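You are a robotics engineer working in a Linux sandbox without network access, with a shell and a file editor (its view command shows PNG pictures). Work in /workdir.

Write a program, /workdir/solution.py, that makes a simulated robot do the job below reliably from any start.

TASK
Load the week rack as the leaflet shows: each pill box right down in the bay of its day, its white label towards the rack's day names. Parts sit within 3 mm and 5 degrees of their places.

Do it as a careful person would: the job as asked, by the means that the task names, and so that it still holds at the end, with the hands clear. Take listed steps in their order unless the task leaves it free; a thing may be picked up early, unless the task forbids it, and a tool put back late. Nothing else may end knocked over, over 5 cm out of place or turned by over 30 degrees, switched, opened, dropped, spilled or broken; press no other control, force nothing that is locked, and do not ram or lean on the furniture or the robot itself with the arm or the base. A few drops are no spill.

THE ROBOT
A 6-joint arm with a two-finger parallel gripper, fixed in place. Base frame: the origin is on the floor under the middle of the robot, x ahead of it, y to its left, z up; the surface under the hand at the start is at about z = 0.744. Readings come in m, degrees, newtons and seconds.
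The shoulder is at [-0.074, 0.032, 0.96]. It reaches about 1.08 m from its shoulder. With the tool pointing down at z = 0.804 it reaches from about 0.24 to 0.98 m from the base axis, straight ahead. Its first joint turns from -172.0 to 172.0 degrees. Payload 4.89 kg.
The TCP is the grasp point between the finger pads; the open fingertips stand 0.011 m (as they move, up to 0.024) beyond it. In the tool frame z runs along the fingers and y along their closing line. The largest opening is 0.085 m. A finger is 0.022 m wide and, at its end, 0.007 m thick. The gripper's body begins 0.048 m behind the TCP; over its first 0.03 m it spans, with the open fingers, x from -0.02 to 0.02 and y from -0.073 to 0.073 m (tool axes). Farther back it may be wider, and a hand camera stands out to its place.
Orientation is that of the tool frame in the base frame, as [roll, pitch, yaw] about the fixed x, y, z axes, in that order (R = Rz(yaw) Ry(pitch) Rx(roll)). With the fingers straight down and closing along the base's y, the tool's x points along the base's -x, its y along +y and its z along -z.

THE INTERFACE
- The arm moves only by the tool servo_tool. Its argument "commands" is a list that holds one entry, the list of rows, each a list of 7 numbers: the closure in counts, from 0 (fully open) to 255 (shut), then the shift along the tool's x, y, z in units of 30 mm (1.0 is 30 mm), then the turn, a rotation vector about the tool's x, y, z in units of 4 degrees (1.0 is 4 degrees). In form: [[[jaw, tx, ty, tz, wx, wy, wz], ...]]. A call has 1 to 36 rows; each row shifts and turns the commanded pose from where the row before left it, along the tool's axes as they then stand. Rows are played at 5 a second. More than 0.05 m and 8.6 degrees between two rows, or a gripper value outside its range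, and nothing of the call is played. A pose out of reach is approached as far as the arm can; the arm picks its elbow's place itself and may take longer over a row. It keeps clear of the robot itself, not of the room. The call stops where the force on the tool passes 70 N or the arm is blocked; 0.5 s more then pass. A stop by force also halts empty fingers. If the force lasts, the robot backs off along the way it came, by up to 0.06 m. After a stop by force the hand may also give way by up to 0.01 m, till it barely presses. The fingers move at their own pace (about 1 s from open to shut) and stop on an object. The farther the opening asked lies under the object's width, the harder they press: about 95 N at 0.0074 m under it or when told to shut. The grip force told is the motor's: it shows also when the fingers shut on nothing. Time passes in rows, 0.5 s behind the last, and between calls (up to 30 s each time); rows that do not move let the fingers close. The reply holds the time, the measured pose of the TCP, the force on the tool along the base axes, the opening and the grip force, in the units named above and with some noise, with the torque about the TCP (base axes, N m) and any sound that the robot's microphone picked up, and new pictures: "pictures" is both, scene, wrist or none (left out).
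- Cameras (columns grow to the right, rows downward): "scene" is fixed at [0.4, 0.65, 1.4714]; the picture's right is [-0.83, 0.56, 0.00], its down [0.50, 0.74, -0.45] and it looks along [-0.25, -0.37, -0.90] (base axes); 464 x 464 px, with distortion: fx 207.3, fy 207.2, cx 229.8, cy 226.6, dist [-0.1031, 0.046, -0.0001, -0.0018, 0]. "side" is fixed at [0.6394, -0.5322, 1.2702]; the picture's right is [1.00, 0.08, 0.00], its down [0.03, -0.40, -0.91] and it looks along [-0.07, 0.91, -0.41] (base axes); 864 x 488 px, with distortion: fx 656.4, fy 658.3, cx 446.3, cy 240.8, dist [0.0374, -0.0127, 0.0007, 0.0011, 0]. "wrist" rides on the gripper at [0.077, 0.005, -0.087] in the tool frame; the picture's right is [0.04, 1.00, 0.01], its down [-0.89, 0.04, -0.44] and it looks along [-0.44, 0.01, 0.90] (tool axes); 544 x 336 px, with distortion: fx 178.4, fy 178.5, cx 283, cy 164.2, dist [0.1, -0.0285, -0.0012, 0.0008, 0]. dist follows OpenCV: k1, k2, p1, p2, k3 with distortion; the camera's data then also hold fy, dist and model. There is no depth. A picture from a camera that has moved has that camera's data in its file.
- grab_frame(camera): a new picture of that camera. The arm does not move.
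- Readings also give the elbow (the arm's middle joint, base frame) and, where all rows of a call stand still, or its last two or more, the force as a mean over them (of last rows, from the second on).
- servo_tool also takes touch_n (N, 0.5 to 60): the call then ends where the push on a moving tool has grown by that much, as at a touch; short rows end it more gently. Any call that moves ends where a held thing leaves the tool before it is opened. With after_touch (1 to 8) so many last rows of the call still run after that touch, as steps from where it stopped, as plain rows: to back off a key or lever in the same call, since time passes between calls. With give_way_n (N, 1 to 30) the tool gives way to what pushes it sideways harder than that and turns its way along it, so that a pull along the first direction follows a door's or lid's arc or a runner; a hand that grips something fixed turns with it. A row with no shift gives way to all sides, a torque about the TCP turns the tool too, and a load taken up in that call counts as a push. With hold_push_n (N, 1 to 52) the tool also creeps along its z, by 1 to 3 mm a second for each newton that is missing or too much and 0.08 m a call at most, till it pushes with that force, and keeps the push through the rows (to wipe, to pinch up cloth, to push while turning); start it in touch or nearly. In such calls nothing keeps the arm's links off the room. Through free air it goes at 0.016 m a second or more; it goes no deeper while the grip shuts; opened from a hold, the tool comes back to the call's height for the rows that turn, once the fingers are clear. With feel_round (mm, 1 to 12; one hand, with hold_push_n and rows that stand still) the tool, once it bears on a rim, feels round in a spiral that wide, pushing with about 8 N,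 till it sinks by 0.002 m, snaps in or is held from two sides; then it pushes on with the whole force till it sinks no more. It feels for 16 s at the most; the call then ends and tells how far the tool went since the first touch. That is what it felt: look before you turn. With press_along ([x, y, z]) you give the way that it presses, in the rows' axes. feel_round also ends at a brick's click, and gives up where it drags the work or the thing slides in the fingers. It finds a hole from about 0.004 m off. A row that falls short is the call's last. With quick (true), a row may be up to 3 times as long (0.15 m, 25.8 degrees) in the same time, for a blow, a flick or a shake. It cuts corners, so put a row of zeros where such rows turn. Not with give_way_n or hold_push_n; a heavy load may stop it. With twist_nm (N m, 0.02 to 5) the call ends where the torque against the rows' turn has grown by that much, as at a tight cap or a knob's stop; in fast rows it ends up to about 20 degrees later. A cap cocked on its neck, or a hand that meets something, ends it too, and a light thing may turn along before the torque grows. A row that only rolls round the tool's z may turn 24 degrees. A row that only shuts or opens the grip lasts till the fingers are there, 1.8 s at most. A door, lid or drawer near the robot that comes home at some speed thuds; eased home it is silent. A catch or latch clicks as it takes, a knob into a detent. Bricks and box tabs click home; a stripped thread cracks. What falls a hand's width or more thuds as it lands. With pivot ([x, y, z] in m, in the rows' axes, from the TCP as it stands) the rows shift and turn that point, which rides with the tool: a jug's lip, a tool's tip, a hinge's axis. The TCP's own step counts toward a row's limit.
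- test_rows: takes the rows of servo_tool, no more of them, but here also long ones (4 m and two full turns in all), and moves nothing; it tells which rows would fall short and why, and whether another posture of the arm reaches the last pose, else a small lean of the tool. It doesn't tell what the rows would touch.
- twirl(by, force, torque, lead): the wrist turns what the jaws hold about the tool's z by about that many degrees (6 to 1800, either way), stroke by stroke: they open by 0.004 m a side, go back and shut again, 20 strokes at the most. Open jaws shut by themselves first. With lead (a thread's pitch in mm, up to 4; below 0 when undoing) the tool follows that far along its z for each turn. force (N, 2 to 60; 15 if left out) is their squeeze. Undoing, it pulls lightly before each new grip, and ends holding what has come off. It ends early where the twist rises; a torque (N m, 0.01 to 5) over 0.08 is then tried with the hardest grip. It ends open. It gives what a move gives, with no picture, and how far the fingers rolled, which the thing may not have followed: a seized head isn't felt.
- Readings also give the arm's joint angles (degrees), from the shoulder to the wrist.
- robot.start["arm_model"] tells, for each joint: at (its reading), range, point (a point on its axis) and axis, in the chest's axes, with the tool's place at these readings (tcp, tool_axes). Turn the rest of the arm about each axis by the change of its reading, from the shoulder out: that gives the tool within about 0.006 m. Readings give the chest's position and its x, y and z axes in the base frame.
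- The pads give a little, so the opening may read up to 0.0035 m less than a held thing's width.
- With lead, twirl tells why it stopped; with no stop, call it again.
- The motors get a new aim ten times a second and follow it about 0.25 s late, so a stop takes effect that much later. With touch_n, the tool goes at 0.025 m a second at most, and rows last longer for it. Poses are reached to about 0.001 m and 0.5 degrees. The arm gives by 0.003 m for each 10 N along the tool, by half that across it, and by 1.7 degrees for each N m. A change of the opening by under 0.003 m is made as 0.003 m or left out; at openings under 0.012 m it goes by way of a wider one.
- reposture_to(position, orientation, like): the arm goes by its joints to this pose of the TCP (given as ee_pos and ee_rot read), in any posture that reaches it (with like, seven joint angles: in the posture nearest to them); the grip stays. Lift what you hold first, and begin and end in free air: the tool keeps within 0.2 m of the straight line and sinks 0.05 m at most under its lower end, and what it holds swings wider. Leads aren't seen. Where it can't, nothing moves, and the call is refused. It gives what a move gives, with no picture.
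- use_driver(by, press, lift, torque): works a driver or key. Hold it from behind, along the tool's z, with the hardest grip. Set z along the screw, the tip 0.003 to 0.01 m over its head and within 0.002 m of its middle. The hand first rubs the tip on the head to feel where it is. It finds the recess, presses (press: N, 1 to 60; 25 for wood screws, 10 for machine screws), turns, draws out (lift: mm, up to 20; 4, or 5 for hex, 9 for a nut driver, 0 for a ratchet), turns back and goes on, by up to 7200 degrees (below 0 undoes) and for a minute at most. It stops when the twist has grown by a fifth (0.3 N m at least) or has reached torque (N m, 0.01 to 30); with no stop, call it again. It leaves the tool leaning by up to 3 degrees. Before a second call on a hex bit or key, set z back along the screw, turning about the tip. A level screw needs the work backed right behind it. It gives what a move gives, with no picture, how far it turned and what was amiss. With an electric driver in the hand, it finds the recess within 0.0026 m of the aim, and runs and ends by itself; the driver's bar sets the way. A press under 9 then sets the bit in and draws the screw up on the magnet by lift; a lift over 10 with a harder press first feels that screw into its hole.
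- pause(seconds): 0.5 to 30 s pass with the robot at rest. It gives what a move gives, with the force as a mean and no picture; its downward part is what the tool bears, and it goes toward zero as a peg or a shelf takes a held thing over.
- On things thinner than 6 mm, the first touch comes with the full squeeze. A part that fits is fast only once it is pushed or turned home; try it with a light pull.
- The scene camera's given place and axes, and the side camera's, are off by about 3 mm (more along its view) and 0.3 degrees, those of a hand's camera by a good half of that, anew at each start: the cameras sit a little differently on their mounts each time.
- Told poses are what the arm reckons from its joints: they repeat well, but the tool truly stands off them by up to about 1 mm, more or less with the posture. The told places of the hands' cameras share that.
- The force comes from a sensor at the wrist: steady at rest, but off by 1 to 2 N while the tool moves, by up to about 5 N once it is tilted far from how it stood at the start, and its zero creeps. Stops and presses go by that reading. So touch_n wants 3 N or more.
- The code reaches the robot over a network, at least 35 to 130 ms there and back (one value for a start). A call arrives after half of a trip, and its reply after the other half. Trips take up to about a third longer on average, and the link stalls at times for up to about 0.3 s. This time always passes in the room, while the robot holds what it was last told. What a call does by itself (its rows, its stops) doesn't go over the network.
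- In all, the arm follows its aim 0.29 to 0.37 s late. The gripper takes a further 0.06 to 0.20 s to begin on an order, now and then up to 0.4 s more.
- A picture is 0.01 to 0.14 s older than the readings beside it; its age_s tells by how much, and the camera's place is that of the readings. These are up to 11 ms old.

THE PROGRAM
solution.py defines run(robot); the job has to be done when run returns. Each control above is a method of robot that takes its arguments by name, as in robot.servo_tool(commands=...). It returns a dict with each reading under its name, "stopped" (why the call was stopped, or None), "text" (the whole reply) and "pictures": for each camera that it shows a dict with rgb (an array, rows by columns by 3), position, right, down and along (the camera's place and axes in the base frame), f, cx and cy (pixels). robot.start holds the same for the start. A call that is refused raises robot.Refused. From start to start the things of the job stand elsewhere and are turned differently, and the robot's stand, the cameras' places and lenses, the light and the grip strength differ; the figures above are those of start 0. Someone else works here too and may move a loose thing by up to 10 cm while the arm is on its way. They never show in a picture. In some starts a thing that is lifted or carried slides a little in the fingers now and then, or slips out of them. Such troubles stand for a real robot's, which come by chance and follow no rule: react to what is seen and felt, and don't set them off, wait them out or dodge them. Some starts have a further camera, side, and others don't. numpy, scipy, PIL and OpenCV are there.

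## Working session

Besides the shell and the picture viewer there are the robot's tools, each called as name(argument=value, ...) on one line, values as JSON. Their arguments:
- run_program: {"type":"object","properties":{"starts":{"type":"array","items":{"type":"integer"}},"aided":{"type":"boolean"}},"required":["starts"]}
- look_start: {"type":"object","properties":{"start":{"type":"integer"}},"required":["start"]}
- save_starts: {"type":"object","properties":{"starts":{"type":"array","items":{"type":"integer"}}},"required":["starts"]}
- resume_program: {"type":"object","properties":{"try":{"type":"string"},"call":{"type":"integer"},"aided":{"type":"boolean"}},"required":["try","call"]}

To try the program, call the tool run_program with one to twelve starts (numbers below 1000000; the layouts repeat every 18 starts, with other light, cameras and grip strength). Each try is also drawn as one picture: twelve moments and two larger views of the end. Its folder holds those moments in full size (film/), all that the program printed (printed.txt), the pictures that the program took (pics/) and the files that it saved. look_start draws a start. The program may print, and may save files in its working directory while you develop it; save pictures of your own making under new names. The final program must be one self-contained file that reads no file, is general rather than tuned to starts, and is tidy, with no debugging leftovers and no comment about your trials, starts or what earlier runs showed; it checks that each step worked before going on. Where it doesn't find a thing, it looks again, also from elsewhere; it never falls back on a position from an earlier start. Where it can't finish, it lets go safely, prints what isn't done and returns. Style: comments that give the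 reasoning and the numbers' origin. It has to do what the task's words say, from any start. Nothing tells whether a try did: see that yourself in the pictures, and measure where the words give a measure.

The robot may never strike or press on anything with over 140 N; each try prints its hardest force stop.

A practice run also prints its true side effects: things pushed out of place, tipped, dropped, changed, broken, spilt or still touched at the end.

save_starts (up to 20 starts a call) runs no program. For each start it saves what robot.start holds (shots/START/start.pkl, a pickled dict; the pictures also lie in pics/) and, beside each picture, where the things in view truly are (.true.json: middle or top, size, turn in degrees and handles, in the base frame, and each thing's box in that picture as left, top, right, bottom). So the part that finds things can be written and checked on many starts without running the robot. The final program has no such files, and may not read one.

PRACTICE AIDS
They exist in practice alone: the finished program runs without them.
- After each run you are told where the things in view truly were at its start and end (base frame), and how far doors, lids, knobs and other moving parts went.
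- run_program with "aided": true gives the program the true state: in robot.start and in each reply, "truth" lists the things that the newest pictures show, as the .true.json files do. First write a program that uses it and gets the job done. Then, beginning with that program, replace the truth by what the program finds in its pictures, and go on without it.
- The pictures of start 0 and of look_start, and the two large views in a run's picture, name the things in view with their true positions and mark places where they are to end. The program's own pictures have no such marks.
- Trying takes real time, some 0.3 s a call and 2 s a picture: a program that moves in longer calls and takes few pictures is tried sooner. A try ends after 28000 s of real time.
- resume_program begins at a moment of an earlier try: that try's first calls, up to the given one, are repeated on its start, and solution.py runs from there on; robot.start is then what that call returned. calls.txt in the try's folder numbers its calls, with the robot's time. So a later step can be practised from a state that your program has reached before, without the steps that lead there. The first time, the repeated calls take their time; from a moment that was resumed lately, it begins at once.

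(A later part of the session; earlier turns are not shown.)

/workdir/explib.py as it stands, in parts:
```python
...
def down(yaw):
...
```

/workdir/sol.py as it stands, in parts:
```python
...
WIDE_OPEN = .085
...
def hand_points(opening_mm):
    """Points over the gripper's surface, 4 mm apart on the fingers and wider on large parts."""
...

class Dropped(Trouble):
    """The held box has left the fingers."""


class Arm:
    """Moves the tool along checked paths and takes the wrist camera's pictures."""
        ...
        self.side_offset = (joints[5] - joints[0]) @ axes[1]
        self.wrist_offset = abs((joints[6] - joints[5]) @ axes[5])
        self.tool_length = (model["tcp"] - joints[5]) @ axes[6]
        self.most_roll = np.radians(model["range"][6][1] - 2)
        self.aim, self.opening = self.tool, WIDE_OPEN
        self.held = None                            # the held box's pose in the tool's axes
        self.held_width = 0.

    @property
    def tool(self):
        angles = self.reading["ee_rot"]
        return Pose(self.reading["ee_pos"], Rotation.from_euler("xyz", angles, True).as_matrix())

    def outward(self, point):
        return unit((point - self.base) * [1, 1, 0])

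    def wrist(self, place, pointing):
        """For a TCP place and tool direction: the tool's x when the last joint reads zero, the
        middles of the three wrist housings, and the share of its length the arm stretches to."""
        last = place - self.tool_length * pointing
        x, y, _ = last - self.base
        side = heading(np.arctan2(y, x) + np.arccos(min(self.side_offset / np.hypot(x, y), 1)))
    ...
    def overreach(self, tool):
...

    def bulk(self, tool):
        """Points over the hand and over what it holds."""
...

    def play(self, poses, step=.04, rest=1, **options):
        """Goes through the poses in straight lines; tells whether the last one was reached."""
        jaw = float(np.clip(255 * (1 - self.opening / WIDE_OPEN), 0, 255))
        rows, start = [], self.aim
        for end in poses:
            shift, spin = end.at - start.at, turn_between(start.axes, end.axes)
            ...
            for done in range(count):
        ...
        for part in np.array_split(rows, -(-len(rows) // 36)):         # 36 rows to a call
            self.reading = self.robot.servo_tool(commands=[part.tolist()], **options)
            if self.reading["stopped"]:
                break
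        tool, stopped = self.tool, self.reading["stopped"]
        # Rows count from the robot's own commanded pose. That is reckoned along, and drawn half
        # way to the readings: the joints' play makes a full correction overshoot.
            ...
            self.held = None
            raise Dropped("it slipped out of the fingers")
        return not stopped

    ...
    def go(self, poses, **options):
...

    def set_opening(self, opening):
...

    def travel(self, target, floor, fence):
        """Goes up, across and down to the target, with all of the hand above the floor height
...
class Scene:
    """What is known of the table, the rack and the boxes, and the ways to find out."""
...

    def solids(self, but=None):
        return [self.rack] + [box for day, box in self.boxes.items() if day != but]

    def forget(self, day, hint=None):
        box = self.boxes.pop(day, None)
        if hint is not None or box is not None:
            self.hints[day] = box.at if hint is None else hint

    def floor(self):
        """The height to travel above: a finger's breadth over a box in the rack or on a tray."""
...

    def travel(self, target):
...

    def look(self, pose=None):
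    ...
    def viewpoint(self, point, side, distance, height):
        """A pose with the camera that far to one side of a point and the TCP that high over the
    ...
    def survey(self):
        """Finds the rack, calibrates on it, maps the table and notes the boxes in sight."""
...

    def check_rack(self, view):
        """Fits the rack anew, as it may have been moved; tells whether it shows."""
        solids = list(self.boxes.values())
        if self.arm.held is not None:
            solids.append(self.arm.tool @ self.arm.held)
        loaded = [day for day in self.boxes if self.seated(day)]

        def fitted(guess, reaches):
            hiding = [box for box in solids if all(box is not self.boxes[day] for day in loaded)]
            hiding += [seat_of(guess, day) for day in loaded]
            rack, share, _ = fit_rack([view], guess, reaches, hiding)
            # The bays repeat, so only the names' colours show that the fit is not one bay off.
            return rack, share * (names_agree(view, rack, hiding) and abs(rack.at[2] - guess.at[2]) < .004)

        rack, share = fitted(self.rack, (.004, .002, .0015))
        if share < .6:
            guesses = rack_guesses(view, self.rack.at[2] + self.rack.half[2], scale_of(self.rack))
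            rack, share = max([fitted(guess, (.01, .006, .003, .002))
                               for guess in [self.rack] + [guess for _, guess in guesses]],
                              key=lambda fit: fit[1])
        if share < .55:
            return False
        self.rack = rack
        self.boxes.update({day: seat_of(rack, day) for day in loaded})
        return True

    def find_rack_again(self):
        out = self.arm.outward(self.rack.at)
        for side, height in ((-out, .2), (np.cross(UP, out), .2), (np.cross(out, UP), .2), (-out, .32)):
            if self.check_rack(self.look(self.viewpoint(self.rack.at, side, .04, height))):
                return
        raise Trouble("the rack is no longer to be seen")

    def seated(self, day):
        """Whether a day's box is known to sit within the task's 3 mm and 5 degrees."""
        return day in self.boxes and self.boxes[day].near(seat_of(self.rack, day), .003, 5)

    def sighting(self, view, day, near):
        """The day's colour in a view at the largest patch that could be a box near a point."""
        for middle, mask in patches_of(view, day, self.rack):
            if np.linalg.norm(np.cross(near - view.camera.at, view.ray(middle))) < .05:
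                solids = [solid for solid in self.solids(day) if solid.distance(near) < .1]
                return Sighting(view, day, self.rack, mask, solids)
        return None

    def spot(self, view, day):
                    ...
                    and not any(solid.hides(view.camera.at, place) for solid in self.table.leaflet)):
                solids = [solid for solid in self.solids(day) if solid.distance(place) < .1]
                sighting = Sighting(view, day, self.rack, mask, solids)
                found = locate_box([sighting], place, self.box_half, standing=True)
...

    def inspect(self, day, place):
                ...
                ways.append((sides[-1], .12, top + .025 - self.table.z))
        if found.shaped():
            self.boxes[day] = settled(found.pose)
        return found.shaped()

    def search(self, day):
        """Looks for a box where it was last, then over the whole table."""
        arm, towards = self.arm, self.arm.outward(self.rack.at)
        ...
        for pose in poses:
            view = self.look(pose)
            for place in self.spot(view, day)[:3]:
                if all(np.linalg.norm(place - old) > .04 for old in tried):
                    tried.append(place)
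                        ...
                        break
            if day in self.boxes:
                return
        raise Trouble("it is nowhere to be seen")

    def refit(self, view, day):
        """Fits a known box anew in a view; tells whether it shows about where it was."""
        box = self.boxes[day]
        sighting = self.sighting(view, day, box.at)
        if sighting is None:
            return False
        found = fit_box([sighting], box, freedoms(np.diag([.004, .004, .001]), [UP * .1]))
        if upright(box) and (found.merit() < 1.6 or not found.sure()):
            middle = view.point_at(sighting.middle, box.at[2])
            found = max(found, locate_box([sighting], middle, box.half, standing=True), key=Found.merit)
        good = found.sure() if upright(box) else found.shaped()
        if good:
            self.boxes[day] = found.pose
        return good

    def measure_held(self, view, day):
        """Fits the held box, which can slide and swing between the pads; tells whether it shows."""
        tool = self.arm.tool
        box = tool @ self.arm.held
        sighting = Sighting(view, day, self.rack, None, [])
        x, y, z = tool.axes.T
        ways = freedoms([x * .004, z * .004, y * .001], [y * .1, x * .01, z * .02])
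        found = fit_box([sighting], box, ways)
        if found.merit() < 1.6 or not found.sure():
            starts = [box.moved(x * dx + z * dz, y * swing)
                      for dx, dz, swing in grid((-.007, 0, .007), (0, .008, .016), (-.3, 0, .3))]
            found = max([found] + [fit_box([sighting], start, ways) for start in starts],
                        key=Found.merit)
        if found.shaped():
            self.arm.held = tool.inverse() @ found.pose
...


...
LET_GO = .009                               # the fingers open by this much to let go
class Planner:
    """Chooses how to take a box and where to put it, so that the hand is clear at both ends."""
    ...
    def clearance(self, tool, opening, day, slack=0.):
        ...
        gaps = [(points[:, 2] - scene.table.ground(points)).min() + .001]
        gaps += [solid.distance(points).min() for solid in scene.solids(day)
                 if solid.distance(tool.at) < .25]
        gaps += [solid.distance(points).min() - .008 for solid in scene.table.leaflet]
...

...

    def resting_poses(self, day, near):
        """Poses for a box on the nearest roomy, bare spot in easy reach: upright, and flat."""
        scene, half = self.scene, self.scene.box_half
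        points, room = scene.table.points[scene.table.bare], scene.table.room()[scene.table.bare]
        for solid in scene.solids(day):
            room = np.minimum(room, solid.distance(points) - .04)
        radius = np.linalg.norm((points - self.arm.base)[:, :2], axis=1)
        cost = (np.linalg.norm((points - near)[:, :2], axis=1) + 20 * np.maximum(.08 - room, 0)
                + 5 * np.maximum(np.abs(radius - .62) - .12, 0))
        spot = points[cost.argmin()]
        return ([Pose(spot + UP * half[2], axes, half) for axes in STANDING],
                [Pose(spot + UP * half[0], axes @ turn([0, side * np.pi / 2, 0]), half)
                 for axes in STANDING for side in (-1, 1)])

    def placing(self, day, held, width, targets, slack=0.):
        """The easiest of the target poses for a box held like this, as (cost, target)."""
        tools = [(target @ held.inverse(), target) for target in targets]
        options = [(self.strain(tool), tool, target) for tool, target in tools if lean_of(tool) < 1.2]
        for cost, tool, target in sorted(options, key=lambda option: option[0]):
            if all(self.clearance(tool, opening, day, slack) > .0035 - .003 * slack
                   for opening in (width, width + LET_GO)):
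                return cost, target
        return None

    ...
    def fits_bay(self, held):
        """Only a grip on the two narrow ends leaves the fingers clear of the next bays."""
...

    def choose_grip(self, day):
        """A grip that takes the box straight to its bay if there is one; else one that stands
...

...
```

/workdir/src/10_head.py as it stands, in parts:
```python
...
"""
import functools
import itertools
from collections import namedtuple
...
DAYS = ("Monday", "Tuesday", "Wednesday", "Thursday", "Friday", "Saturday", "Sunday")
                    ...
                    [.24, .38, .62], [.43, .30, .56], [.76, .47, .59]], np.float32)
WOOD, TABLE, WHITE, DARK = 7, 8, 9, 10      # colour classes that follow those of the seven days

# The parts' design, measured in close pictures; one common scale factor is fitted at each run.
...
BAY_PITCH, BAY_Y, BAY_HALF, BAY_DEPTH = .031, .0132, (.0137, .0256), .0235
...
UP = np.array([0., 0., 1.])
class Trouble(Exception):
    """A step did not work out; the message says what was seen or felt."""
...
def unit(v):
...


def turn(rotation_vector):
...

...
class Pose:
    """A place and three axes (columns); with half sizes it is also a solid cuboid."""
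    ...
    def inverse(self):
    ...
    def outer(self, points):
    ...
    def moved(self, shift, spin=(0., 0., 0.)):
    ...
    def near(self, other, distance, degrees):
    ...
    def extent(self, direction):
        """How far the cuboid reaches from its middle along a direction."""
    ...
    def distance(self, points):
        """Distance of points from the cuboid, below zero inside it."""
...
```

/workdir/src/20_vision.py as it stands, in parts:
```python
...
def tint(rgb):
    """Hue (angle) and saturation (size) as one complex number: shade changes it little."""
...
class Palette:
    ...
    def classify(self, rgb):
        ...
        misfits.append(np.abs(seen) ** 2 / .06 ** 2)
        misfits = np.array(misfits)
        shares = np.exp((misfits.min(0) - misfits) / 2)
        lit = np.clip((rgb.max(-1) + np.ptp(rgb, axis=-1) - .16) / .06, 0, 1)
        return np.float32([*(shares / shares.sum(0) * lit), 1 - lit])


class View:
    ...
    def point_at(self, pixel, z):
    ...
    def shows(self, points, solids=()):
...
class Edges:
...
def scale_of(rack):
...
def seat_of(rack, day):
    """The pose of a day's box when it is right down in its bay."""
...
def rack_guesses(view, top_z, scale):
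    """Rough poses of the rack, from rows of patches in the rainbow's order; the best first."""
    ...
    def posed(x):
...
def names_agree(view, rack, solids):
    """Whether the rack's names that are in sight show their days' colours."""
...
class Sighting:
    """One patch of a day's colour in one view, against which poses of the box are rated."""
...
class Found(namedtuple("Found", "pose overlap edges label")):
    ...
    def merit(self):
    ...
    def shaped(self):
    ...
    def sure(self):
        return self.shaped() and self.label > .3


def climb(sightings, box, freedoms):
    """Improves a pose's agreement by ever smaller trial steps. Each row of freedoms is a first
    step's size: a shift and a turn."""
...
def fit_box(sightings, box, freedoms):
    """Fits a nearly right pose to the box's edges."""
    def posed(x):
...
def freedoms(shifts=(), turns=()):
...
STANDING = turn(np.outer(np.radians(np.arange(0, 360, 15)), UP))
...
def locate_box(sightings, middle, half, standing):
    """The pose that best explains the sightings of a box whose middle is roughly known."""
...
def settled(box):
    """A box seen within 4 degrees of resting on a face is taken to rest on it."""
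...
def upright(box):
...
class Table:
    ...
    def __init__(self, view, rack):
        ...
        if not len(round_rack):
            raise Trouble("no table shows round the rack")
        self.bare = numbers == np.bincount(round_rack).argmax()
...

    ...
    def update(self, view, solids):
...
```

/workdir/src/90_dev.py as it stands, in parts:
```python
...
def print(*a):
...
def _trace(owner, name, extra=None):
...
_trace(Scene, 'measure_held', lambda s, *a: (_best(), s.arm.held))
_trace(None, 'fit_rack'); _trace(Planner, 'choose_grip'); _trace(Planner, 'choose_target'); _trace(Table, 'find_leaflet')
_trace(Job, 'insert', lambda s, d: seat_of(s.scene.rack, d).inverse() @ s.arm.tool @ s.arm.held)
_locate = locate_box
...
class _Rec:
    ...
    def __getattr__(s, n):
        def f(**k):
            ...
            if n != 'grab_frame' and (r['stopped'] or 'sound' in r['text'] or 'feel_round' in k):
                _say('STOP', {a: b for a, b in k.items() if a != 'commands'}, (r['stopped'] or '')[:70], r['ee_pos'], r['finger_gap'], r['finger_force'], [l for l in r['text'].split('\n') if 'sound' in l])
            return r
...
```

```bash
cd /workdir; cp -r src src_v1; python3 - <<'E'
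import re
def sub(f,a,b,n=1):
    s=open(f).read(); assert s.count(a)>=1,(f,a); open(f,'w').write(s.replace(a,b,n))
V='src/20_vision.py'; J='src/40_job.py'; A='src/30_arm.py'; H='src/10_head.py'
sub(H,'''WOOD, TABLE, WHITE, DARK = 7, 8, 9, 10      # colour classes that follow those of the seven days
''','''ORANGE = DAYS.index("Tuesday")
WOOD, TABLE, WHITE, DARK = 7, 8, 9, 10      # colour classes that follow those of the seven days
''')
sub(H,'import functools\n','import contextlib\nimport functools\n')
sub(V,'''        misfits = np.array(misfits)
''','''        misfits = np.array(misfits)
        # The wood inside the bays is as vivid as the orange, but yellower and under half as bright.
        orange = self.colours[ORANGE]
        yellower = np.degrees(np.angle(seen / tint(orange / self.white)))
        misfits[ORANGE] += np.maximum(50 * (.55 - rgb.max(-1) / orange.max()) + 1.6 * yellower, 0)
''')
sub(A,'''            self.reading = self.robot.servo_tool(commands=[part.tolist()], **options)
''','''            try:
                self.reading = self.robot.servo_tool(commands=[part.tolist()], **options)
            except self.robot.Refused as refusal:
                raise Trouble(f"a move was refused: {refusal}") from refusal
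''')
sub(A,'''class Dropped(Trouble):
    """The held box has left the fingers."""


''','')
sub(A,'raise Dropped(','raise Trouble(')
s=open(J).read()
a=s.index('    def check_rack'); b=s.index('    def sighting(')
s=s[:a]+'''    def check_rack(self, view):
        """Fits the rack anew, as it may have been moved; tells whether it shows."""
        riding = {day: self.rack.inverse() @ box for day, box in self.boxes.items()
                  if self.in_bay(day)}
        others = [box for day, box in self.boxes.items() if day not in riding]
        if self.arm.held is not None:
            others.append(self.arm.tool @ self.arm.held)

        def fitted(guess, reaches):
            hiding = others + [guess @ box for box in riding.values()]
            rack, share, _ = fit_rack([view], guess, reaches, hiding)
            # The bays repeat, so only the names' colours show that the fit is not one bay off.
            return rack, share * (names_agree(view, rack, hiding)
                                  and abs(rack.at[2] - rack.half[2] - self.table.z) < .004)

        rack, share = fitted(self.rack, (.004, .002, .0015))
        if share < .6:
            guesses = rack_guesses(view, self.rack.at[2] + self.rack.half[2], scale_of(self.rack))
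            rack, share = max([fitted(guess, (.01, .006, .003, .002))
                               for guess in [self.rack] + [guess for _, guess in guesses]],
                              key=lambda fit: fit[1])
        if share < .55:
            return False
        self.rack = rack
        self.boxes.update({day: rack @ box for day, box in riding.items()})
        return True

    def find_rack_again(self):
        out = self.arm.outward(self.rack.at)
        poses = [self.viewpoint(self.rack.at, turn(UP * angle) @ -out, .04, height)
                 for angle, height in ((0, .2), (1.5, .2), (-1.5, .2), (0, .32))]
        if not any(self.check_rack(self.look(pose)) for pose in poses):
            raise Trouble("the rack is no longer to be seen")

    def in_bay(self, day):
        """Whether a day's box stands in its bay the right way round, be it right down or not."""
        box, seat = self.boxes[day], seat_of(self.rack, day)
        proud = box.at[2] - seat.at[2]
        return proud < self.entered and box.near(seat.moved(UP * proud), .009, 15)

    def seated(self, day):
        """Whether a day's box was last seen within the task's 3 mm and 5 degrees of its seat."""
        return self.boxes[day].near(seat_of(self.rack, day), .003, 5)

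'''+s[b:]
s=s.replace('''    def solids(self, but=None):''','''    @property
    def entered(self):
        """A box that stands less proud than this has its foot clearly under the bay's rim."""
        return BAY_DEPTH * scale_of(self.rack) - .003

    def solids(self, but=None):''')
s=s.replace('''    def forget(self, day, hint=None):
        box = self.boxes.pop(day, None)
        if hint is not None or box is not None:
            self.hints[day] = box.at if hint is None else hint
''','''    def forget(self, day):
        """A box that is not on record was last in the hand, so it is sought under the hand."""
        self.hints[day] = self.boxes.pop(day, self.arm.tool).at
''')
s=s.replace('''        """Looks for a box where it was last, then over the whole table."""''','''        """Looks for a box where it was last, then over the whole table; tells whether it shows."""''')
s=s.replace('''            if day in self.boxes:
                return
        raise Trouble("it is nowhere to be seen")
''','''            if day in self.boxes:
                return True
        return False
''')
s=s.replace('''            view = self.look(pose)
            for place in self.spot''','''            view = self.look(pose)
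            self.check_rack(view)
            for place in self.spot''')
a=s.index('    def refit('); b=s.index('    def measure_held')
s=s[:a]+'''    def refit(self, view, day):
        """Fits a known box anew in a view; tells whether it shows about where it was."""
        box = self.boxes[day]
        ways = freedoms(np.diag([.004, .004, .001]), [UP * .1])
        found = fit_box([Sighting(view, day, self.rack, None, self.around(day, box.at))], box, ways)
        sighting = upright(box) and not found.exact() and self.sighting(view, day, box.at)
        if sighting:
            middle = view.point_at(sighting.middle, box.at[2])
            found = max(found, locate_box([sighting], middle, box.half, standing=True),
                        key=lambda found: (found.sure(), found.merit()))
        good = found.sure() if upright(box) else found.shaped()
        if good:
            self.boxes[day] = found.pose
        return good

    def review(self, day, pose):
        """Takes a fresh look at a box and at what is near it, as any of it may have been moved."""
        view, place = self.look(pose), self.boxes[day].at
        if self.rack.distance(place) < .15:
            self.check_rack(view)
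        for other in set(range(7)) - {day}:
            if other not in self.boxes or (not self.in_bay(other)
                                           and self.boxes[other].distance(place) < .2
                                           and not self.refit(view, other)):
                self.spot(view, other)
        if not self.refit(view, day):
            raise Trouble("it does not show where it was")

'''+s[b:]
s=s.replace('''                solids = [solid for solid in self.solids(day) if solid.distance(near) < .1]
                return Sighting(view, day, self.rack, mask, solids)''','''                return Sighting(view, day, self.rack, mask, self.around(day, near))''')
s=s.replace('''                solids = [solid for solid in self.solids(day) if solid.distance(place) < .1]
                sighting = Sighting(view, day, self.rack, mask, solids)''','''                sighting = Sighting(view, day, self.rack, mask, self.around(day, place))''')
s=s.replace('''    def forget(self''','''    def around(self, day, place, within=.1):
        return [solid for solid in self.solids(day) if solid.distance(place) < within]

    def forget(self''')
s=s.replace('''        gaps += [solid.distance(points).min() for solid in scene.solids(day)
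                 if solid.distance(tool.at) < .25]''','''        gaps += [solid.distance(points).min() for solid in scene.around(day, tool.at, .25)]''')
s=s.replace("        if found.merit() < 1.6 or not found.sure():\n            starts","        if not found.exact():\n            starts")
a=s.index('    def resting_poses'); b=s.index('    def placing')
s=s[:a]+'''    def resting_poses(self, day, near):
        """Poses for a box on the nearest roomy, bare spot in easy reach, in three ranks: upright,
        on a side or an end, and upside down. One move can take a box up by one rank."""
        arm, scene = self.arm, self.scene
        points, room = scene.table.points[scene.table.bare], scene.table.room()[scene.table.bare]
        for solid in scene.solids(day):
            room = np.minimum(room, solid.distance(points) - .04)
        radius = np.linalg.norm((points - arm.base)[:, :2], axis=1)
        cost = (np.linalg.norm((points - near)[:, :2], axis=1) + 20 * np.maximum(.08 - room, 0)
                + 5 * np.maximum(np.abs(radius - .62) - .12, 0))
        spot = points[cost.argmin()]

        def resting(*quarter_turns):
            boxes = [Pose(spot, axes @ turn(np.array(way) * np.pi / 2), scene.box_half)
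                     for way in quarter_turns for axes in STANDING]
            return [box.moved(UP * box.extent(UP)) for box in boxes]

        # The last joint lacks a full turn, and an upright box must be within it from both sides.
        back = arm.wrist(spot, -UP)[0]
        return ([box for box in resting((0, 0, 0)) if abs(box.axes[:, 0] @ back) < .93],
                resting((0, 1, 0), (0, -1, 0), (1, 0, 0), (-1, 0, 0)), resting((0, 2, 0)))

'''+s[b:]
a=s.index('    def choose_grip'); 
s=s[:a]+'''    def choose_grip(self, day, to_bay):
        """A grip that takes the box straight to its bay, if that is wanted and can be done; else
        one that takes it to a better resting pose than it has. None if there is neither."""
        box, grips = self.scene.boxes[day], self.grips(day)
        seat = [seat_of(self.scene.rack, day)]
        for targets in (seat, *self.resting_poses(day, box.at)):
            if targets is not seat and any(box.near(target, .03, 8) for target in targets):
                break
            least, best = np.inf, None
            for cost, grip in grips:
                if cost > least:
                    break
                held = grip.tool.inverse() @ box
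                if targets is seat:
                    if not (to_bay and upright(box) and self.fits_bay(held)):
                        continue
                    # From Sunday's side the camera looks over empty bays and sees more.
                    cost += .05 * (held.axes[0, 0] < 0)
                placing = self.placing(day, held, grip.width, targets)
                if placing and cost + placing[0] < least:
                    least, best = cost + placing[0], grip
            if best:
                return best
        return None

    def choose_target(self, day, to_bay):
        """The tool pose at which to let the held box go, and whether that is in its bay."""
        held, width = self.arm.held, self.arm.held_width
        seat = [seat_of(self.scene.rack, day)] if to_bay and self.fits_bay(held) else []
        for targets in (seat, *self.resting_poses(day, (self.arm.tool @ held).at)):
            placing = self.placing(day, held, width, targets, slack=1.)
            if placing:
                return placing[1] @ held.inverse(), targets is seat
        raise Trouble("no place was found to put it, the way it sits in the fingers")

    def pressing(self, day):
        """The tool pose at which the shut fingertips lie on the middle of a seated box's top."""
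        arm, seat = self.arm, seat_of(self.scene.rack, day)
        top, roll = seat.outer(UP * seat.half), np.clip(arm.roll(arm.tool), -2.8, 2.8)
        for lean in np.arange(0, .7, .1):
            tool = arm.posed(top, unit(lean * arm.outward(top) - UP), roll)
            points = tool.outer(hand_points(0))
            tool = tool.moved(top - points[points[:, 2] < points[:, 2].min() + .0005].mean(0))
            if arm.overreach(tool.moved(UP * .04)) < 0:
                break
        return tool


# ---------------------------------------------------------------------------------- the job

class Job:
    TOUCH = 5.          # newtons: well over the moving sensor's 2 N, and harmless to the parts
    FIRM = 20.          # for a box that sits tight in its bay
    HARDEST = 55.       # over the 49 N that push fits are said to need at most
    SQUEEZE = .0055     # asked under the box's width, for a grip of up to about 50 N
    STAGES = 10         # for each box; one that has fallen over needs up to four

    def __init__(self, robot):
        self.arm = Arm(robot)
        self.scene = Scene(self.arm)
        self.planner = Planner(self.scene)
        self.done = set()

    def above(self, tool):
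        """The pose over a tool pose from which the hand comes down between its own fingers'
        planes, with all that it holds over the travelling height."""
        closing = tool.axes[:, 1]
        up = UP - closing * closing[2]
        rise = self.scene.floor() + .003 - self.arm.bulk(tool)[:, 2].min()
        return tool.moved(up / up[2] * max(rise, .02))

    def pick(self, day, to_bay):
        """Takes a box, after a fresh look from just over it. False if no grip is clear."""
        arm, scene = self.arm, self.scene
        grip, arm.opening = self.planner.choose_grip(day, to_bay), WIDE_OPEN
        for _ in range(3):
            place = scene.boxes[day].at
            scene.review(day, self.above(grip.tool) if grip
                         else scene.viewpoint(place, -arm.outward(place), .06, .14))
            grip = self.planner.choose_grip(day, to_bay)
            if grip is None:
                return False
            if self.above(grip.tool).near(arm.tool, .025, 15):
                break
        arm.opening = grip.opening
        scene.travel(self.above(grip.tool))
        arm.play([grip.tool], step=.005, touch_n=self.TOUCH)
        if not arm.tool.near(grip.tool, .004, 3):
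            raise Trouble("the fingers did not get down to it")
        arm.set_opening(grip.width - self.SQUEEZE)
        arm.held_width, empty = arm.reading["finger_gap"], arm.reading["ft_force"][2]
        if abs(arm.held_width - grip.width) > .004 or not arm.grips():
            raise Trouble(f"the fingers closed to {arm.held_width:.4f} m, not {grip.width:.4f} m")
        arm.held = arm.tool.inverse() @ scene.boxes.pop(day)
        arm.held.at[1] = 0                  # the fingers centre it
        arm.go([arm.aim.moved(UP * .03)], step=.01)
        # A box weighs well under 1 N; one end of the rack weighs about 4 N.
        if min(empty, 0) - arm.reading["ft_force"][2] > 3 and scene.rack.distance(grip.tool.at) < .07:
            arm.go([grip.tool], step=.005)
            self.let_go(day)
            raise Trouble("something heavy comes up with it")
        return True

    def deliver(self, day, to_bay):
        """Carries the held box over its target, sees how it sits in the fingers and where the
        target is now, and puts it down. Tells whether it was felt to reach its bay's floor."""
        arm, scene = self.arm, self.scene
        tool, in_bay = self.planner.choose_target(day, to_bay)
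        for _ in range(8):
            view = scene.look(self.above(tool))
            scene.measure_held(view, day)
            if not in_bay:
                box = arm.tool @ arm.held
                scene.table.update(view, scene.solids() + [Pose(box.at, box.axes, box.half + .005)])
            elif not scene.check_rack(view):
                scene.find_rack_again()
            tool, in_bay = self.planner.choose_target(day, to_bay)
            if self.above(tool).near(arm.tool, .03, 20):
                scene.travel(self.above(tool))
                if self.enter_bay(day) if in_bay else self.lower(tool):
                    home = in_bay and self.push_home(day)
                    self.let_go(day)
                    return home
        raise Trouble("it could not be put where it was to go")

    def lower(self, tool):
        """Lowers the held box till it bears; tells whether that is about at the table's height."""
        self.arm.play([tool.moved(-UP * .01)], step=.004, touch_n=self.TOUCH)
        return self.arm.tool.at[2] - tool.at[2] < .008

    def bay_pose(self, day, proud):
        """The tool pose at which the held box stands that high over its seat."""
        return seat_of(self.scene.rack, day).moved(UP * proud) @ self.arm.held.inverse()

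    def proud(self, day):
        return self.arm.tool.at[2] - self.bay_pose(day, 0).at[2]

    def enter_bay(self, day):
        """Lines the held box up just over its bay and eases its foot in; tells whether it went."""
        arm, scene = self.arm, self.scene
        for attempt in range(3):
            if not arm.play([self.bay_pose(day, BAY_DEPTH + .006)], step=.005, touch_n=self.TOUCH):
                arm.go([arm.aim.moved(UP * .006)])
            view = scene.look()
            scene.measure_held(view, day)
            if not (scene.check_rack(view)
                    and self.bay_pose(day, self.proud(day)).near(arm.tool, .012, 10)):
                return False                # the rack or the box has shifted: plan anew
            arm.go([self.bay_pose(day, max(self.proud(day), BAY_DEPTH + .004))], step=.005, rest=0)
            arm.play([self.bay_pose(day, scene.entered - .002)], step=.002, touch_n=self.TOUCH)
            if self.proud(day) > scene.entered and attempt:
                # On the rim again, even after a new look; the bay has only 1 mm of play a side.
                arm.play([], rest=5, hold_push_n=10., feel_round=3.,
                         press_along=list(-UP @ arm.tool.axes))
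            if self.proud(day) < scene.entered:
                return True
            arm.go([arm.aim.moved(UP * .008)], step=.004)
        return False

    def push_home(self, day):
        """Pushes the held box on down; tells whether it stopped hard at its seat's height. It is
        never drawn back from here on, as a tight box would lift the rack."""
        stopped = not self.arm.play([self.bay_pose(day, -.01)], step=.003, touch_n=self.FIRM)
        return stopped and abs(self.proud(day)) < .002

    def let_go(self, day):
        arm = self.arm
        self.scene.boxes[day], arm.held = settled(arm.tool @ arm.held), None
        self.withdraw()

    def withdraw(self):
        arm = self.arm
        arm.set_opening(min(arm.reading["finger_gap"] + LET_GO, WIDE_OPEN))
        arm.go([self.above(arm.aim)], step=.015)

    def press(self, day):
        """Presses a box that stands in its bay right down, with the shut fingertips."""
        arm, tool = self.arm, self.planner.pressing(day)
        arm.set_opening(0.)
        self.scene.travel(self.above(tool))
        for force in (self.FIRM, self.HARDEST):
            # The arm gives by 0.3 mm for each newton, so the aim has to lie deeper than that.
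            arm.play([tool.moved(-UP * (.0003 * force + .005))], step=.003, touch_n=force)
            proud = arm.tool.at[2] - tool.at[2]
            if proud < .0015:
                break
        arm.go([self.above(arm.aim)], step=.015)
        arm.set_opening(WIDE_OPEN)
        if abs(proud) > .003:
            raise Trouble(f"when pressed, its top is felt {proud:+.4f} m from its seated height")
        self.scene.boxes[day] = seat_of(self.scene.rack, day)

    def set_aside(self, day):
        picked = self.pick(day, to_bay=False)
        if picked:
            self.deliver(day, to_bay=False)
        return picked

    def make_room(self, day):
        """Sets aside the loose box that stands nearest to this one or to its bay."""
        scene = self.scene
        places = np.array([scene.boxes[day].at, seat_of(scene.rack, day).at])
        gaps = {other: box.distance(places).min() for other, box in scene.boxes.items()
                if other != day and not scene.in_bay(other)}
        if not any(self.attempt(self.set_aside, other)
                   for other in sorted(gaps, key=gaps.get) if gaps[other] < .12):
            raise Trouble("no grip on it is clear")

    def advance(self, day):
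        """Takes a box one stage on; tells whether it is now right down in its bay."""
        scene, home = self.scene, False
        if not scene.in_bay(day):
            if not self.pick(day, to_bay=True):
                self.make_room(day)
                return False
            home = self.deliver(day, to_bay=True)
        if scene.in_bay(day):
            scene.review(day, None if home else self.above(self.planner.pressing(day)))
        if scene.in_bay(day) and not (home and scene.seated(day)):
            self.press(day)
        return scene.in_bay(day)

    def attempt(self, step, day):
        """Runs a step on a box. After a trouble the hand is emptied without dropping anything,
        and the box has to be found anew."""
        arm = self.arm
        try:
            return step(day)
        except Trouble as trouble:
            print(f"{DAYS[day]}'s box: {trouble}")
        with contextlib.suppress(Trouble):
            if arm.held is not None:
                tool, _ = self.planner.choose_target(day, to_bay=False)
                self.scene.travel(self.above(tool))
        with contextlib.suppress(Trouble):
            if arm.held is not None:
                self.lower(arm.aim.moved(UP * (self.scene.table.z - arm.bulk(arm.aim)[:, 2].min())))
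        arm.held = None
        self.scene.forget(day)
        self.withdraw()
        arm.opening = WIDE_OPEN
        return False

    def load(self, day):
        for _ in range(self.STAGES):
            if day not in self.scene.boxes and not self.attempt(self.scene.search, day):
                print(f"{DAYS[day]}'s box is nowhere to be seen")
                return
            if self.attempt(self.advance, day):
                self.done.add(day)
                return

    def check(self):
        """Looks the rack over. A box counts as done only if it shows in its seat in some view."""
        scene, unseen = self.scene, set(self.done)
        self.arm.opening = WIDE_OPEN
        for day, angle in ((3, 0), (1, -.8), (5, .8)):
            side = turn(UP * angle) @ -scene.rack.axes[:, 1]
            view = scene.look(scene.viewpoint(seat_of(scene.rack, day).at, side, .05, .12))
            if not scene.check_rack(view):
                scene.find_rack_again()
            unseen -= {day for day in unseen if scene.refit(view, day) and scene.seated(day)}
            if not unseen:
                return
        self.done -= unseen

    def run(self):
        try:
            self.scene.survey()
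            for _ in range(3):
                for day in sorted(set(range(7)) - self.done):
                    self.load(day)
                self.check()
                if len(self.done) == 7:
                    break
            rack = self.scene.rack.at
            self.scene.travel(self.scene.viewpoint(rack, -self.arm.outward(rack), .2, .25))
        except Trouble as trouble:
            print(f"Stopped: {trouble}")
        left = [name for day, name in enumerate(DAYS) if day not in self.done]
        print(f"Not seen right down in their bays: {', '.join(left)}" if left
              else "All seven boxes are right down in their bays.")


def run(robot):
    Job(robot).run()
'''
s=s.replace('''        """Fits the held box, which can slide and swing between the pads; tells whether it shows."""''','''        """Fits the held box, which can slide and swing between the pads."""''')
s=s.replace('''        if found.shaped():
            self.arm.held = tool.inverse() @ found.pose
        return found.shaped()
''','''        if not found.shaped():
            raise Trouble("it does not show in the fingers as expected")
        self.arm.held = tool.inverse() @ found.pose
''')
open(J,'w').write(s)
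sub(V,'''        return self.shaped() and self.label > .3
''','''        return self.shaped() and self.label > .3

    def exact(self):
        return self.sure() and self.merit() > 1.6
''')
D='src/90_dev.py'
sub(D,"_trace(Job, 'insert', lambda s, d: seat_of(s.scene.rack, d).inverse() @ s.arm.tool @ s.arm.held)",
"""for _n in ('enter_bay', 'push_home'): _trace(Job, _n, lambda s, d: seat_of(s.scene.rack, d).inverse() @ s.arm.tool @ s.arm.held)
_trace(Planner, 'pressing'); _trace(Scene, 'seated', lambda s, d: seat_of(s.rack, d).inverse() @ s.boxes[d])
_RF = []
_fit_rack = fit_rack
def fit_rack(*a, **k):
    r = _fit_rack(*a, **k); _RF.append(r); return r
def _bestrack(*a):
    r = (len(_RF), max(_RF[-1:] if len(_RF[-1][2] if _RF[-1][2] is not None else []) else _RF, key=lambda r: r[1])); _RF.clear(); return r
_trace(Scene, 'check_rack', _bestrack); _trace(Scene, 'calibrate', _bestrack)""")
sub(D,"_trace(None, 'fit_rack'); ","")
sub(D,"(r['stopped'] or '')[:70], r['ee_pos'],","(r['stopped'] or '').replace('the force on the tool changed by as much as was asked', 'touch').split(';')[0][:110], r['ee_pos'], r['ft_force'],")
E
./build.sh dev; python3 -m pyflakes sol.py 2>/dev/null; awk 'length>100' sol.py | wc -l
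```

```text
13
```

run_program(starts=[13,1,4], aided=true)

```text
start 13: the program ran to its end; ended at 645 s after 291 calls; force stops 0; side effects: none; picture: runs/008_start13/film.png
truly, at the start (base frame, m): week rack middle [0.495, 0.675, 0.765], turned -107.0 degrees; monday pill box middle [0.799, 0.523, 0.784], turned -171.0 degrees; tuesday pill box middle [0.66, 0.494, 0.784], turned -80.0 degrees; wednesday pill box middle [0.417, 0.893, 0.778], turned 54.0 degrees; thursday pill box middle [0.206, 0.891, 0.784], turned 102.0 degrees; friday pill box middle [0.346, 0.818, 0.778], turned 57.0 degrees; saturday pill box middle [0.744, 0.572, 0.784], turned -161.0 degrees; sunday pill box middle [0.252, 0.995, 0.784], turned 177.0 degrees; pill box tray middle [0.244, 0.951, 0.756], turned -48.0 degrees
truly, at the end (base frame, m): week rack middle [0.493, 0.673, 0.765], turned -106.0 degrees; monday pill box middle [0.532, 0.757, 0.788], turned -106.0 degrees; tuesday pill box middle [0.524, 0.728, 0.787], turned -106.0 degrees; wednesday pill box middle [0.515, 0.698, 0.787], turned -106.0 degrees; thursday pill box middle [0.507, 0.669, 0.787], turned -106.0 degrees; friday pill box middle [0.498, 0.64, 0.787], turned -106.0 degrees; saturday pill box middle [0.49, 0.611, 0.787], turned -106.0 degrees; sunday pill box middle [0.481, 0.582, 0.787], turned -106.0 degrees; chemist tray middle [0.709, 0.533, 0.756], turned -78.0 degrees; pill rack leaflet middle [0.744, 0.851, 0.882], turned -40.0 degrees
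Friday's box: it does not show in the fingers as expected
Saturday's box: it slipped out of the fingers
Saturday's box: it slipped out of the fingers
All seven boxes are right down in their bays.

start 1: the program ran to its end; ended at 398 s after 190 calls; force stops 0; side effects: none; picture: runs/008_start1/film.png
truly, at the start (base frame, m): week rack middle [0.572, 0.452, 0.761], turned 118.0 degrees; monday pill box middle [0.374, 0.766, 0.78], turned 114.0 degrees; tuesday pill box middle [0.793, 0.248, 0.78], turned 89.0 degrees; wednesday pill box middle [0.469, 0.799, 0.78], turned 80.0 degrees; thursday pill box middle [0.734, 0.286, 0.78], turned 104.0 degrees; friday pill box middle [0.658, 0.214, 0.78], turned 173.0 degrees; saturday pill box middle [0.416, 0.738, 0.78], turned -62.0 degrees; sunday pill box middle [0.343, 0.846, 0.78], turned -27.0 degrees
truly, at the end (base frame, m): week rack middle [0.571, 0.452, 0.761], turned 117.0 degrees; monday pill box middle [0.6, 0.363, 0.784], turned 117.0 degrees; tuesday pill box middle [0.586, 0.391, 0.784], turned 118.0 degrees; wednesday pill box middle [0.572, 0.418, 0.784], turned 117.0 degrees; thursday pill box middle [0.558, 0.445, 0.784], turned 118.0 degrees; friday pill box middle [0.544, 0.473, 0.784], turned 117.0 degrees; saturday pill box middle [0.53, 0.5, 0.784], turned 117.0 degrees; sunday pill box middle [0.517, 0.527, 0.784], turned 117.0 degrees; chemist tray middle [0.724, 0.244, 0.752], turned -62.0 degrees; pill rack leaflet middle [0.777, 0.666, 0.878], turned -61.0 degrees
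All seven boxes are right down in their bays.

start 4: the program ran to its end; ended at 405 s after 186 calls; force stops 0; side effects: none; picture: runs/008_start4/film.png
truly, at the start (base frame, m): week rack middle [0.339, 0.719, 0.762], turned -178.0 degrees; monday pill box middle [0.781, 0.457, 0.78], turned 119.0 degrees; tuesday pill box middle [0.669, 0.418, 0.78], turned 172.0 degrees; wednesday pill box middle [0.176, 0.854, 0.78], turned 150.0 degrees; thursday pill box middle [0.515, 0.595, 0.775], turned 24.0 degrees; friday pill box middle [0.087, 0.779, 0.78], turned -31.0 degrees; saturday pill box middle [0.046, 0.824, 0.78], turned 67.0 degrees; sunday pill box middle [0.018, 0.96, 0.775], turned 122.0 degrees
truly, at the end (base frame, m): week rack middle [0.34, 0.719, 0.762], turned -178.0 degrees; monday pill box middle [0.428, 0.71, 0.784], turned -177.0 degrees; tuesday pill box middle [0.399, 0.708, 0.784], turned -177.0 degrees; wednesday pill box middle [0.369, 0.707, 0.784], turned -178.0 degrees; thursday pill box middle [0.34, 0.706, 0.784], turned -177.0 degrees; friday pill box middle [0.311, 0.705, 0.784], turned -178.0 degrees; saturday pill box middle [0.282, 0.704, 0.784], turned -177.0 degrees; sunday pill box middle [0.253, 0.702, 0.784], turned -177.0 degrees; pill box tray middle [0.089, 0.836, 0.753], turned -39.0 degrees; pill rack leaflet middle [0.48, 0.958, 0.88], turned -31.0 degrees
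All seven boxes are right down in their bays.
```

```bash
cd /workdir; grep -vE "spot|refit . -> True|check_rack -> True|choose_|measure_held" runs/008_start13/dev.txt | sed 's/stopped in row//' | cut -c1-170; for s in 1 4; do echo; grep -E "push_home|seated|press|PRINT|enter_bay . -> False|cpu" runs/008_start$s/dev.txt | cut -c1-100; done
```

```text
[15] calibrate -> True (6, (<496.0 675.0 764.8|0.0 0.0 -106.4>, 0.9513, [ 0.0002  0.001  -0.0006 -0.0024 -0.0033 -0.004 ]))
[15] find_leaflet -> (<720.9 910.6 873.9|-20.0 0.0 -40.2>) 
[17] refit 1 -> False (13, Found(<660.2 494.2 777.2|0.0 0.0 -80.8> ov0.03 ed0.83 lb0.00))
[34] STOP {'hold_push_n': 10.0, 'feel_round': 3.0, 'press_along': [np.float64(0.08193850863004094), np.float64(-0.0017394595017282896), np.float64(0.9966358688528758)]}  
[34] enter_bay 0 -> True <3.3 -1.7 11.0|-0.3 -0.1 0.6>
[35] STOP {'touch_n': 20.0}  9: touch [0.5328, 0.757, 0.8139] [-2.5, -3.6, 2.8] 0.0488 17.0 []
[35] push_home 0 -> True <2.8 -1.2 1.1|-0.2 -0.4 -0.3>
[38] refit 2 -> False (13, Found(<417.6 892.0 778.4|0.0 0.0 53.6> ov0.85 ed1.00 lb0.00))
[38] seated 0 -> True <-0.9 0.4 0.9|-0.0 -0.0 0.1>
[40] refit 5 -> False (13, Found(<743.3 572.0 782.7|0.0 0.0 -160.8> ov0.50 ed0.82 lb0.00))
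[56] enter_bay 1 -> True <-0.3 -0.4 19.8|-0.2 0.2 -0.1>
[57] push_home 1 -> False <-0.5 0.0 -0.7|0.4 0.1 -0.2>
[59] pressing 1 -> <523.4 727.2 839.8|-180.0 0.0 -106.4> 
[61] refit 2 -> False (13, Found(<437.4 883.7 784.8|0.0 0.0 134.6> ov0.38 ed0.89 lb0.00))
[61] pressing 1 -> <523.5 727.2 839.7|-180.0 0.0 -106.2> 
[68] refit 3 -> False (13, Found(<279.6 881.3 778.3|0.0 0.0 40.6> ov0.36 ed0.00 lb0.00))
[76] STOP {'touch_n': 5.0}  24: touch [0.3058, 0.6841, 0.8023] [-0.2, 0.5, 0.4] 0.0488 16.3 []
[97] STOP {'hold_push_n': 10.0, 'feel_round': 3.0, 'press_along': [np.float64(0.0069812602979615525), np.float64(-0.0139618400906594), np.float64(0.9998781570901201)]}  5
[97] enter_bay 2 -> True <-0.1 0.5 13.8|-0.2 -0.0 -0.2>
[98] STOP {'touch_n': 20.0}  9: touch [0.5154, 0.6992, 0.8104] [-0.5, -0.3, 2.8] 0.0488 17.2 []
[98] push_home 2 -> True <-0.3 0.1 0.5|0.1 0.1 -0.3>
[101] seated 2 -> True <-0.2 0.0 0.7|0.0 0.0 -0.3>
[103] refit 4 -> False (1, Found(<345.9 817.2 777.7|0.0 0.0 57.0> ov0.00 ed0.00 lb0.00))
[114] enter_bay 3 -> True <-0.4 0.6 19.0|0.0 0.0 0.1>
[115] push_home 3 -> False <-1.0 0.2 -0.7|0.5 -0.3 0.0>
[117] pressing 3 -> <506.7 669.2 839.8|-180.0 0.0 -106.5> 
[119] pressing 3 -> <506.4 669.0 839.8|180.0 0.0 -106.4> 
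[122] STOP {'touch_n': 20.0}  12: touch [0.5068, 0.6695, 0.8404] [-0.4, -0.6, 3.1] 0.0 18.7 []
[126] refit 6 -> False (13, Found(<248.8 999.6 777.9|0.0 0.0 -177.2> ov0.89 ed0.96 lb0.00))
[135] enter_bay 4 -> False <1.5 0.4 32.5|-0.6 -16.2 -0.3>
[140] enter_bay 4 -> False <2.3 0.1 33.7|0.0 -17.5 1.1>
[145] PRINT Friday's box: it does not show in the fingers as expected
[147] STOP {'touch_n': 5.0}  26: touch [0.3263, 0.6859, 0.8009] [-0.4, 0.0, 1.4] 0.0491 16.6 []
[164] enter_bay 4 -> True <0.4 -0.2 19.2|0.1 0.1 -0.0>
[165] STOP {'touch_n': 20.0}  11: touch [0.4982, 0.6407, 0.8176] [-0.8, -0.3, 3.3] 0.0488 16.9 []
[165] push_home 4 -> True <0.2 -0.1 0.8|0.1 0.0 -0.0>
[168] seated 4 -> True <-0.5 -0.1 0.2|0.0 0.0 0.1>
[175] STOP {}  6: the held thing left the tool [0.6211, 0.5909, 0.8872] [-0.4, -0.7, 0.4] 0.042 0.1 []
[175] PRINT Saturday's box: it slipped out of the fingers
[183] locate6 2 Found(<763.1 608.5 775.7|149.5 -85.5 -140.9> ov0.94 ed0.83 lb0.00)
[185] locate6 3 Found(<762.3 610.1 771.5|-94.8 -79.0 -76.9> ov0.95 ed0.92 lb0.00)
[187] locate6 4 Found(<762.4 610.0 771.4|-94.2 -79.9 -77.6> ov0.94 ed0.90 lb0.65)
[187] inspect 5 -> True (90, <762.4 610.0 771.4|-94.2 -79.9 -77.6>)
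[194] STOP {}  8: the held thing left the tool [0.7401, 0.5089, 0.8691] [-0.4, -0.6, 0.2] 0.052 0.1 []
[194] PRINT Saturday's box: it slipped out of the fingers
[198] check_rack -> False (7, (<495.5 670.5 765.2|0.0 0.0 -106.1>, 0.9722, []))
[202] locate6 2 Found(<756.6 567.7 765.7|-171.0 -78.9 -60.4> ov0.97 ed0.96 lb0.00)
[204] locate6 3 Found(<756.9 567.0 767.0|-51.7 -89.6 179.1> ov0.96 ed0.92 lb0.62)
[206] locate6 4 Found(<756.6 567.1 766.5|-178.3 -89.7 -54.3> ov0.95 ed0.94 lb0.62)
[206] inspect 5 -> True (90, <756.6 567.1 766.5|127.5 -90.0 0.0>)
[216] STOP {'touch_n': 5.0}  25: touch [0.705, 0.3544, 0.7812] [-0.4, -0.3, 0.8] 0.0588 16.9 []
[228] STOP {'touch_n': 5.0}  25: touch [0.6974, 0.3467, 0.7871] [0.0, -0.1, 1.5] 0.0488 17.3 []
[243] enter_bay 5 -> True <-0.1 -0.2 19.1|-0.0 0.1 -0.1>
[244] push_home 5 -> False <-0.8 -0.1 -1.0|0.4 -0.1 -0.1>
[246] pressing 5 -> <489.6 610.6 840.0|-180.0 0.0 -105.3> 
[248] pressing 5 -> <489.7 610.5 839.8|-180.0 0.0 -105.5> 
[251] STOP {'touch_n': 20.0}  12: touch [0.4898, 0.6104, 0.8401] [-1.0, -0.8, 3.2] 0.0 19.2 []
[263] STOP {'touch_n': 5.0}  24: touch [0.2013, 0.7084, 0.8026] [0.0, -1.1, 1.5] 0.0252 16.8 []
[278] enter_bay 6 -> True <-0.3 0.1 19.1|-0.0 0.3 0.0>
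[279] push_home 6 -> False <-0.5 -0.2 -0.4|0.3 -0.4 0.0>
[281] pressing 6 -> <481.2 581.3 839.9|-180.0 0.0 -106.3> 
[283] pressing 6 -> <480.8 581.3 840.4|-180.0 0.0 -106.3> 
[286] STOP {'touch_n': 20.0}  12: touch [0.4811, 0.5816, 0.8401] [-0.3, -1.3, 1.6] 0.0 19.2 []
[290] seated 0 -> True <-2.0 1.0 -1.0|-0.0 -0.0 -0.6>
[290] seated 1 -> True <-0.7 0.2 -0.2|0.0 0.0 -0.4>
[290] seated 2 -> True <-0.5 0.5 0.2|0.0 0.0 -0.5>
[290] seated 3 -> True <-0.2 0.5 -0.8|0.0 0.0 0.3>
[290] seated 4 -> True <0.0 0.3 -0.2|0.0 0.0 0.4>
[290] seated 5 -> True <0.1 0.2 0.3|0.0 0.0 0.1>
[290] seated 6 -> True <0.1 0.2 -0.0|0.0 0.0 0.5>
[291] PRINT All seven boxes are right down in their bays.
[291] cpu 51

[34] push_home 0 -> False <-0.2 -0.7 -0.7|0.1 0.0 -0.0>
[36] pressing 0 -> <601.7 363.4 836.5|180.0 0.0 117.8> 
[38] pressing 0 -> <601.6 363.4 836.4|180.0 0.0 117.8> 
[62] STOP {'hold_push_n': 10.0, 'feel_round': 3.0, 'press_along': [np.float64(0.01221700083524717), 
[63] push_home 1 -> False <-0.9 2.2 7.4|-0.4 0.6 0.8>
[65] pressing 1 -> <587.5 390.6 836.3|180.0 0.0 117.8> 
[67] pressing 1 -> <585.8 390.3 836.4|180.0 0.0 118.3> 
[87] push_home 2 -> True <0.7 -0.5 -0.5|-0.1 -0.1 0.1>
[90] seated 2 -> True <0.5 -0.6 0.2|-0.0 -0.0 0.1>
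[109] push_home 3 -> True <0.3 -0.6 0.4|-0.1 0.1 0.2>
[112] seated 3 -> True <-0.6 -0.2 -0.0|-0.0 0.0 1.3>
[126] push_home 4 -> False <-0.1 -0.8 -0.9|-0.4 -0.0 -0.1>
[128] pressing 4 -> <544.3 472.4 836.4|180.0 0.0 117.7> 
[130] pressing 4 -> <544.2 472.3 836.3|180.0 0.0 117.5> 
[149] push_home 5 -> False <-0.2 -0.4 -0.6|0.0 0.1 0.0>
[151] pressing 5 -> <530.1 499.7 836.6|180.0 0.0 117.1> 
[153] pressing 5 -> <530.3 499.6 836.4|-180.0 0.0 117.0> 
[177] push_home 6 -> False <-0.1 -0.4 -1.2|0.0 0.1 0.0>
[179] pressing 6 -> <516.3 527.5 836.1|180.0 0.0 117.2> 
[181] pressing 6 -> <516.5 527.1 836.1|-180.0 0.0 117.6> 
[189] seated 0 -> True <-0.2 -0.1 -0.4|0.0 0.0 -0.5>
[189] seated 1 -> True <-0.3 -0.1 -0.3|0.0 0.0 0.8>
[189] seated 2 -> True <-0.4 -0.3 0.1|-0.0 -0.0 0.7>
[189] seated 3 -> True <-0.1 0.1 -0.7|-0.0 0.0 1.3>
[189] seated 4 -> True <0.4 0.0 -1.4|0.0 0.0 1.2>
[189] seated 5 -> True <0.4 0.3 -0.9|0.0 0.0 0.8>
[189] seated 6 -> True <0.4 -0.3 -0.0|0.0 0.0 0.6>
[190] PRINT All seven boxes are right down in their bays.
[190] cpu 25

[27] push_home 0 -> False <-0.6 -0.1 -0.9|-0.1 -0.0 0.1>
[29] pressing 0 -> <426.8 709.3 835.9|-180.0 0.0 -177.2> 
[31] pressing 0 -> <426.8 709.1 835.6|-180.0 0.0 -177.1> 
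[50] push_home 1 -> False <-0.7 -0.1 -0.6|0.3 0.2 -0.1>
[52] pressing 1 -> <397.6 708.1 835.7|180.0 0.0 -177.1> 
[54] pressing 1 -> <397.9 708.1 835.6|180.0 0.0 -177.2> 
[78] STOP {'hold_push_n': 10.0, 'feel_round': 3.0, 'press_along': [np.float64(0.0017453283658983088)
[79] push_home 2 -> False <-0.5 0.0 -2.3|-0.0 0.2 -1.4>
[81] pressing 2 -> <368.5 706.9 835.7|-180.0 0.0 -178.2> 
[83] pressing 2 -> <369.0 706.9 835.9|-180.0 0.0 -178.3> 
[103] push_home 3 -> False <-0.3 -0.6 -0.9|-0.1 -0.0 0.1>
[105] pressing 3 -> <339.7 705.7 835.6|-180.0 0.0 -178.1> 
[107] pressing 3 -> <340.0 705.8 835.9|-180.0 0.0 -178.2> 
[126] push_home 4 -> False <-0.4 -0.5 -0.7|-0.2 0.1 0.1>
[128] pressing 4 -> <310.7 704.5 835.5|180.0 0.0 -178.4> 
[130] pressing 4 -> <310.7 704.4 835.6|180.0 0.0 -178.5> 
[151] push_home 5 -> False <-0.9 -0.4 -1.4|-0.1 0.1 0.2>
[153] pressing 5 -> <281.4 703.2 835.5|180.0 0.0 -177.8> 
[155] pressing 5 -> <281.3 703.2 835.9|180.0 0.0 -178.0> 
[174] push_home 6 -> False <-0.3 -0.3 -0.7|-0.2 -0.3 -0.2>
[176] pressing 6 -> <251.8 701.9 836.7|-180.0 0.0 -170.5> 
[178] pressing 6 -> <251.5 701.7 837.2|-180.0 0.0 -170.7> 
[185] seated 0 -> True <-0.7 0.2 -0.8|0.0 0.0 -0.1>
[185] seated 1 -> True <-0.2 -0.3 0.8|0.0 0.0 -0.1>
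[185] seated 2 -> True <-0.1 0.0 0.3|0.0 0.0 -1.2>
[185] seated 3 -> True <0.1 -0.3 -0.0|0.0 0.0 -0.0>
[185] seated 4 -> True <0.1 -0.4 0.5|0.0 0.0 0.1>
[185] seated 5 -> True <-0.1 -0.8 1.1|0.0 0.0 0.2>
[185] seated 6 -> True <-1.6 -1.2 1.8|0.0 0.0 -0.9>
[186] PRINT All seven boxes are right down in their bays.
[186] cpu 23
```

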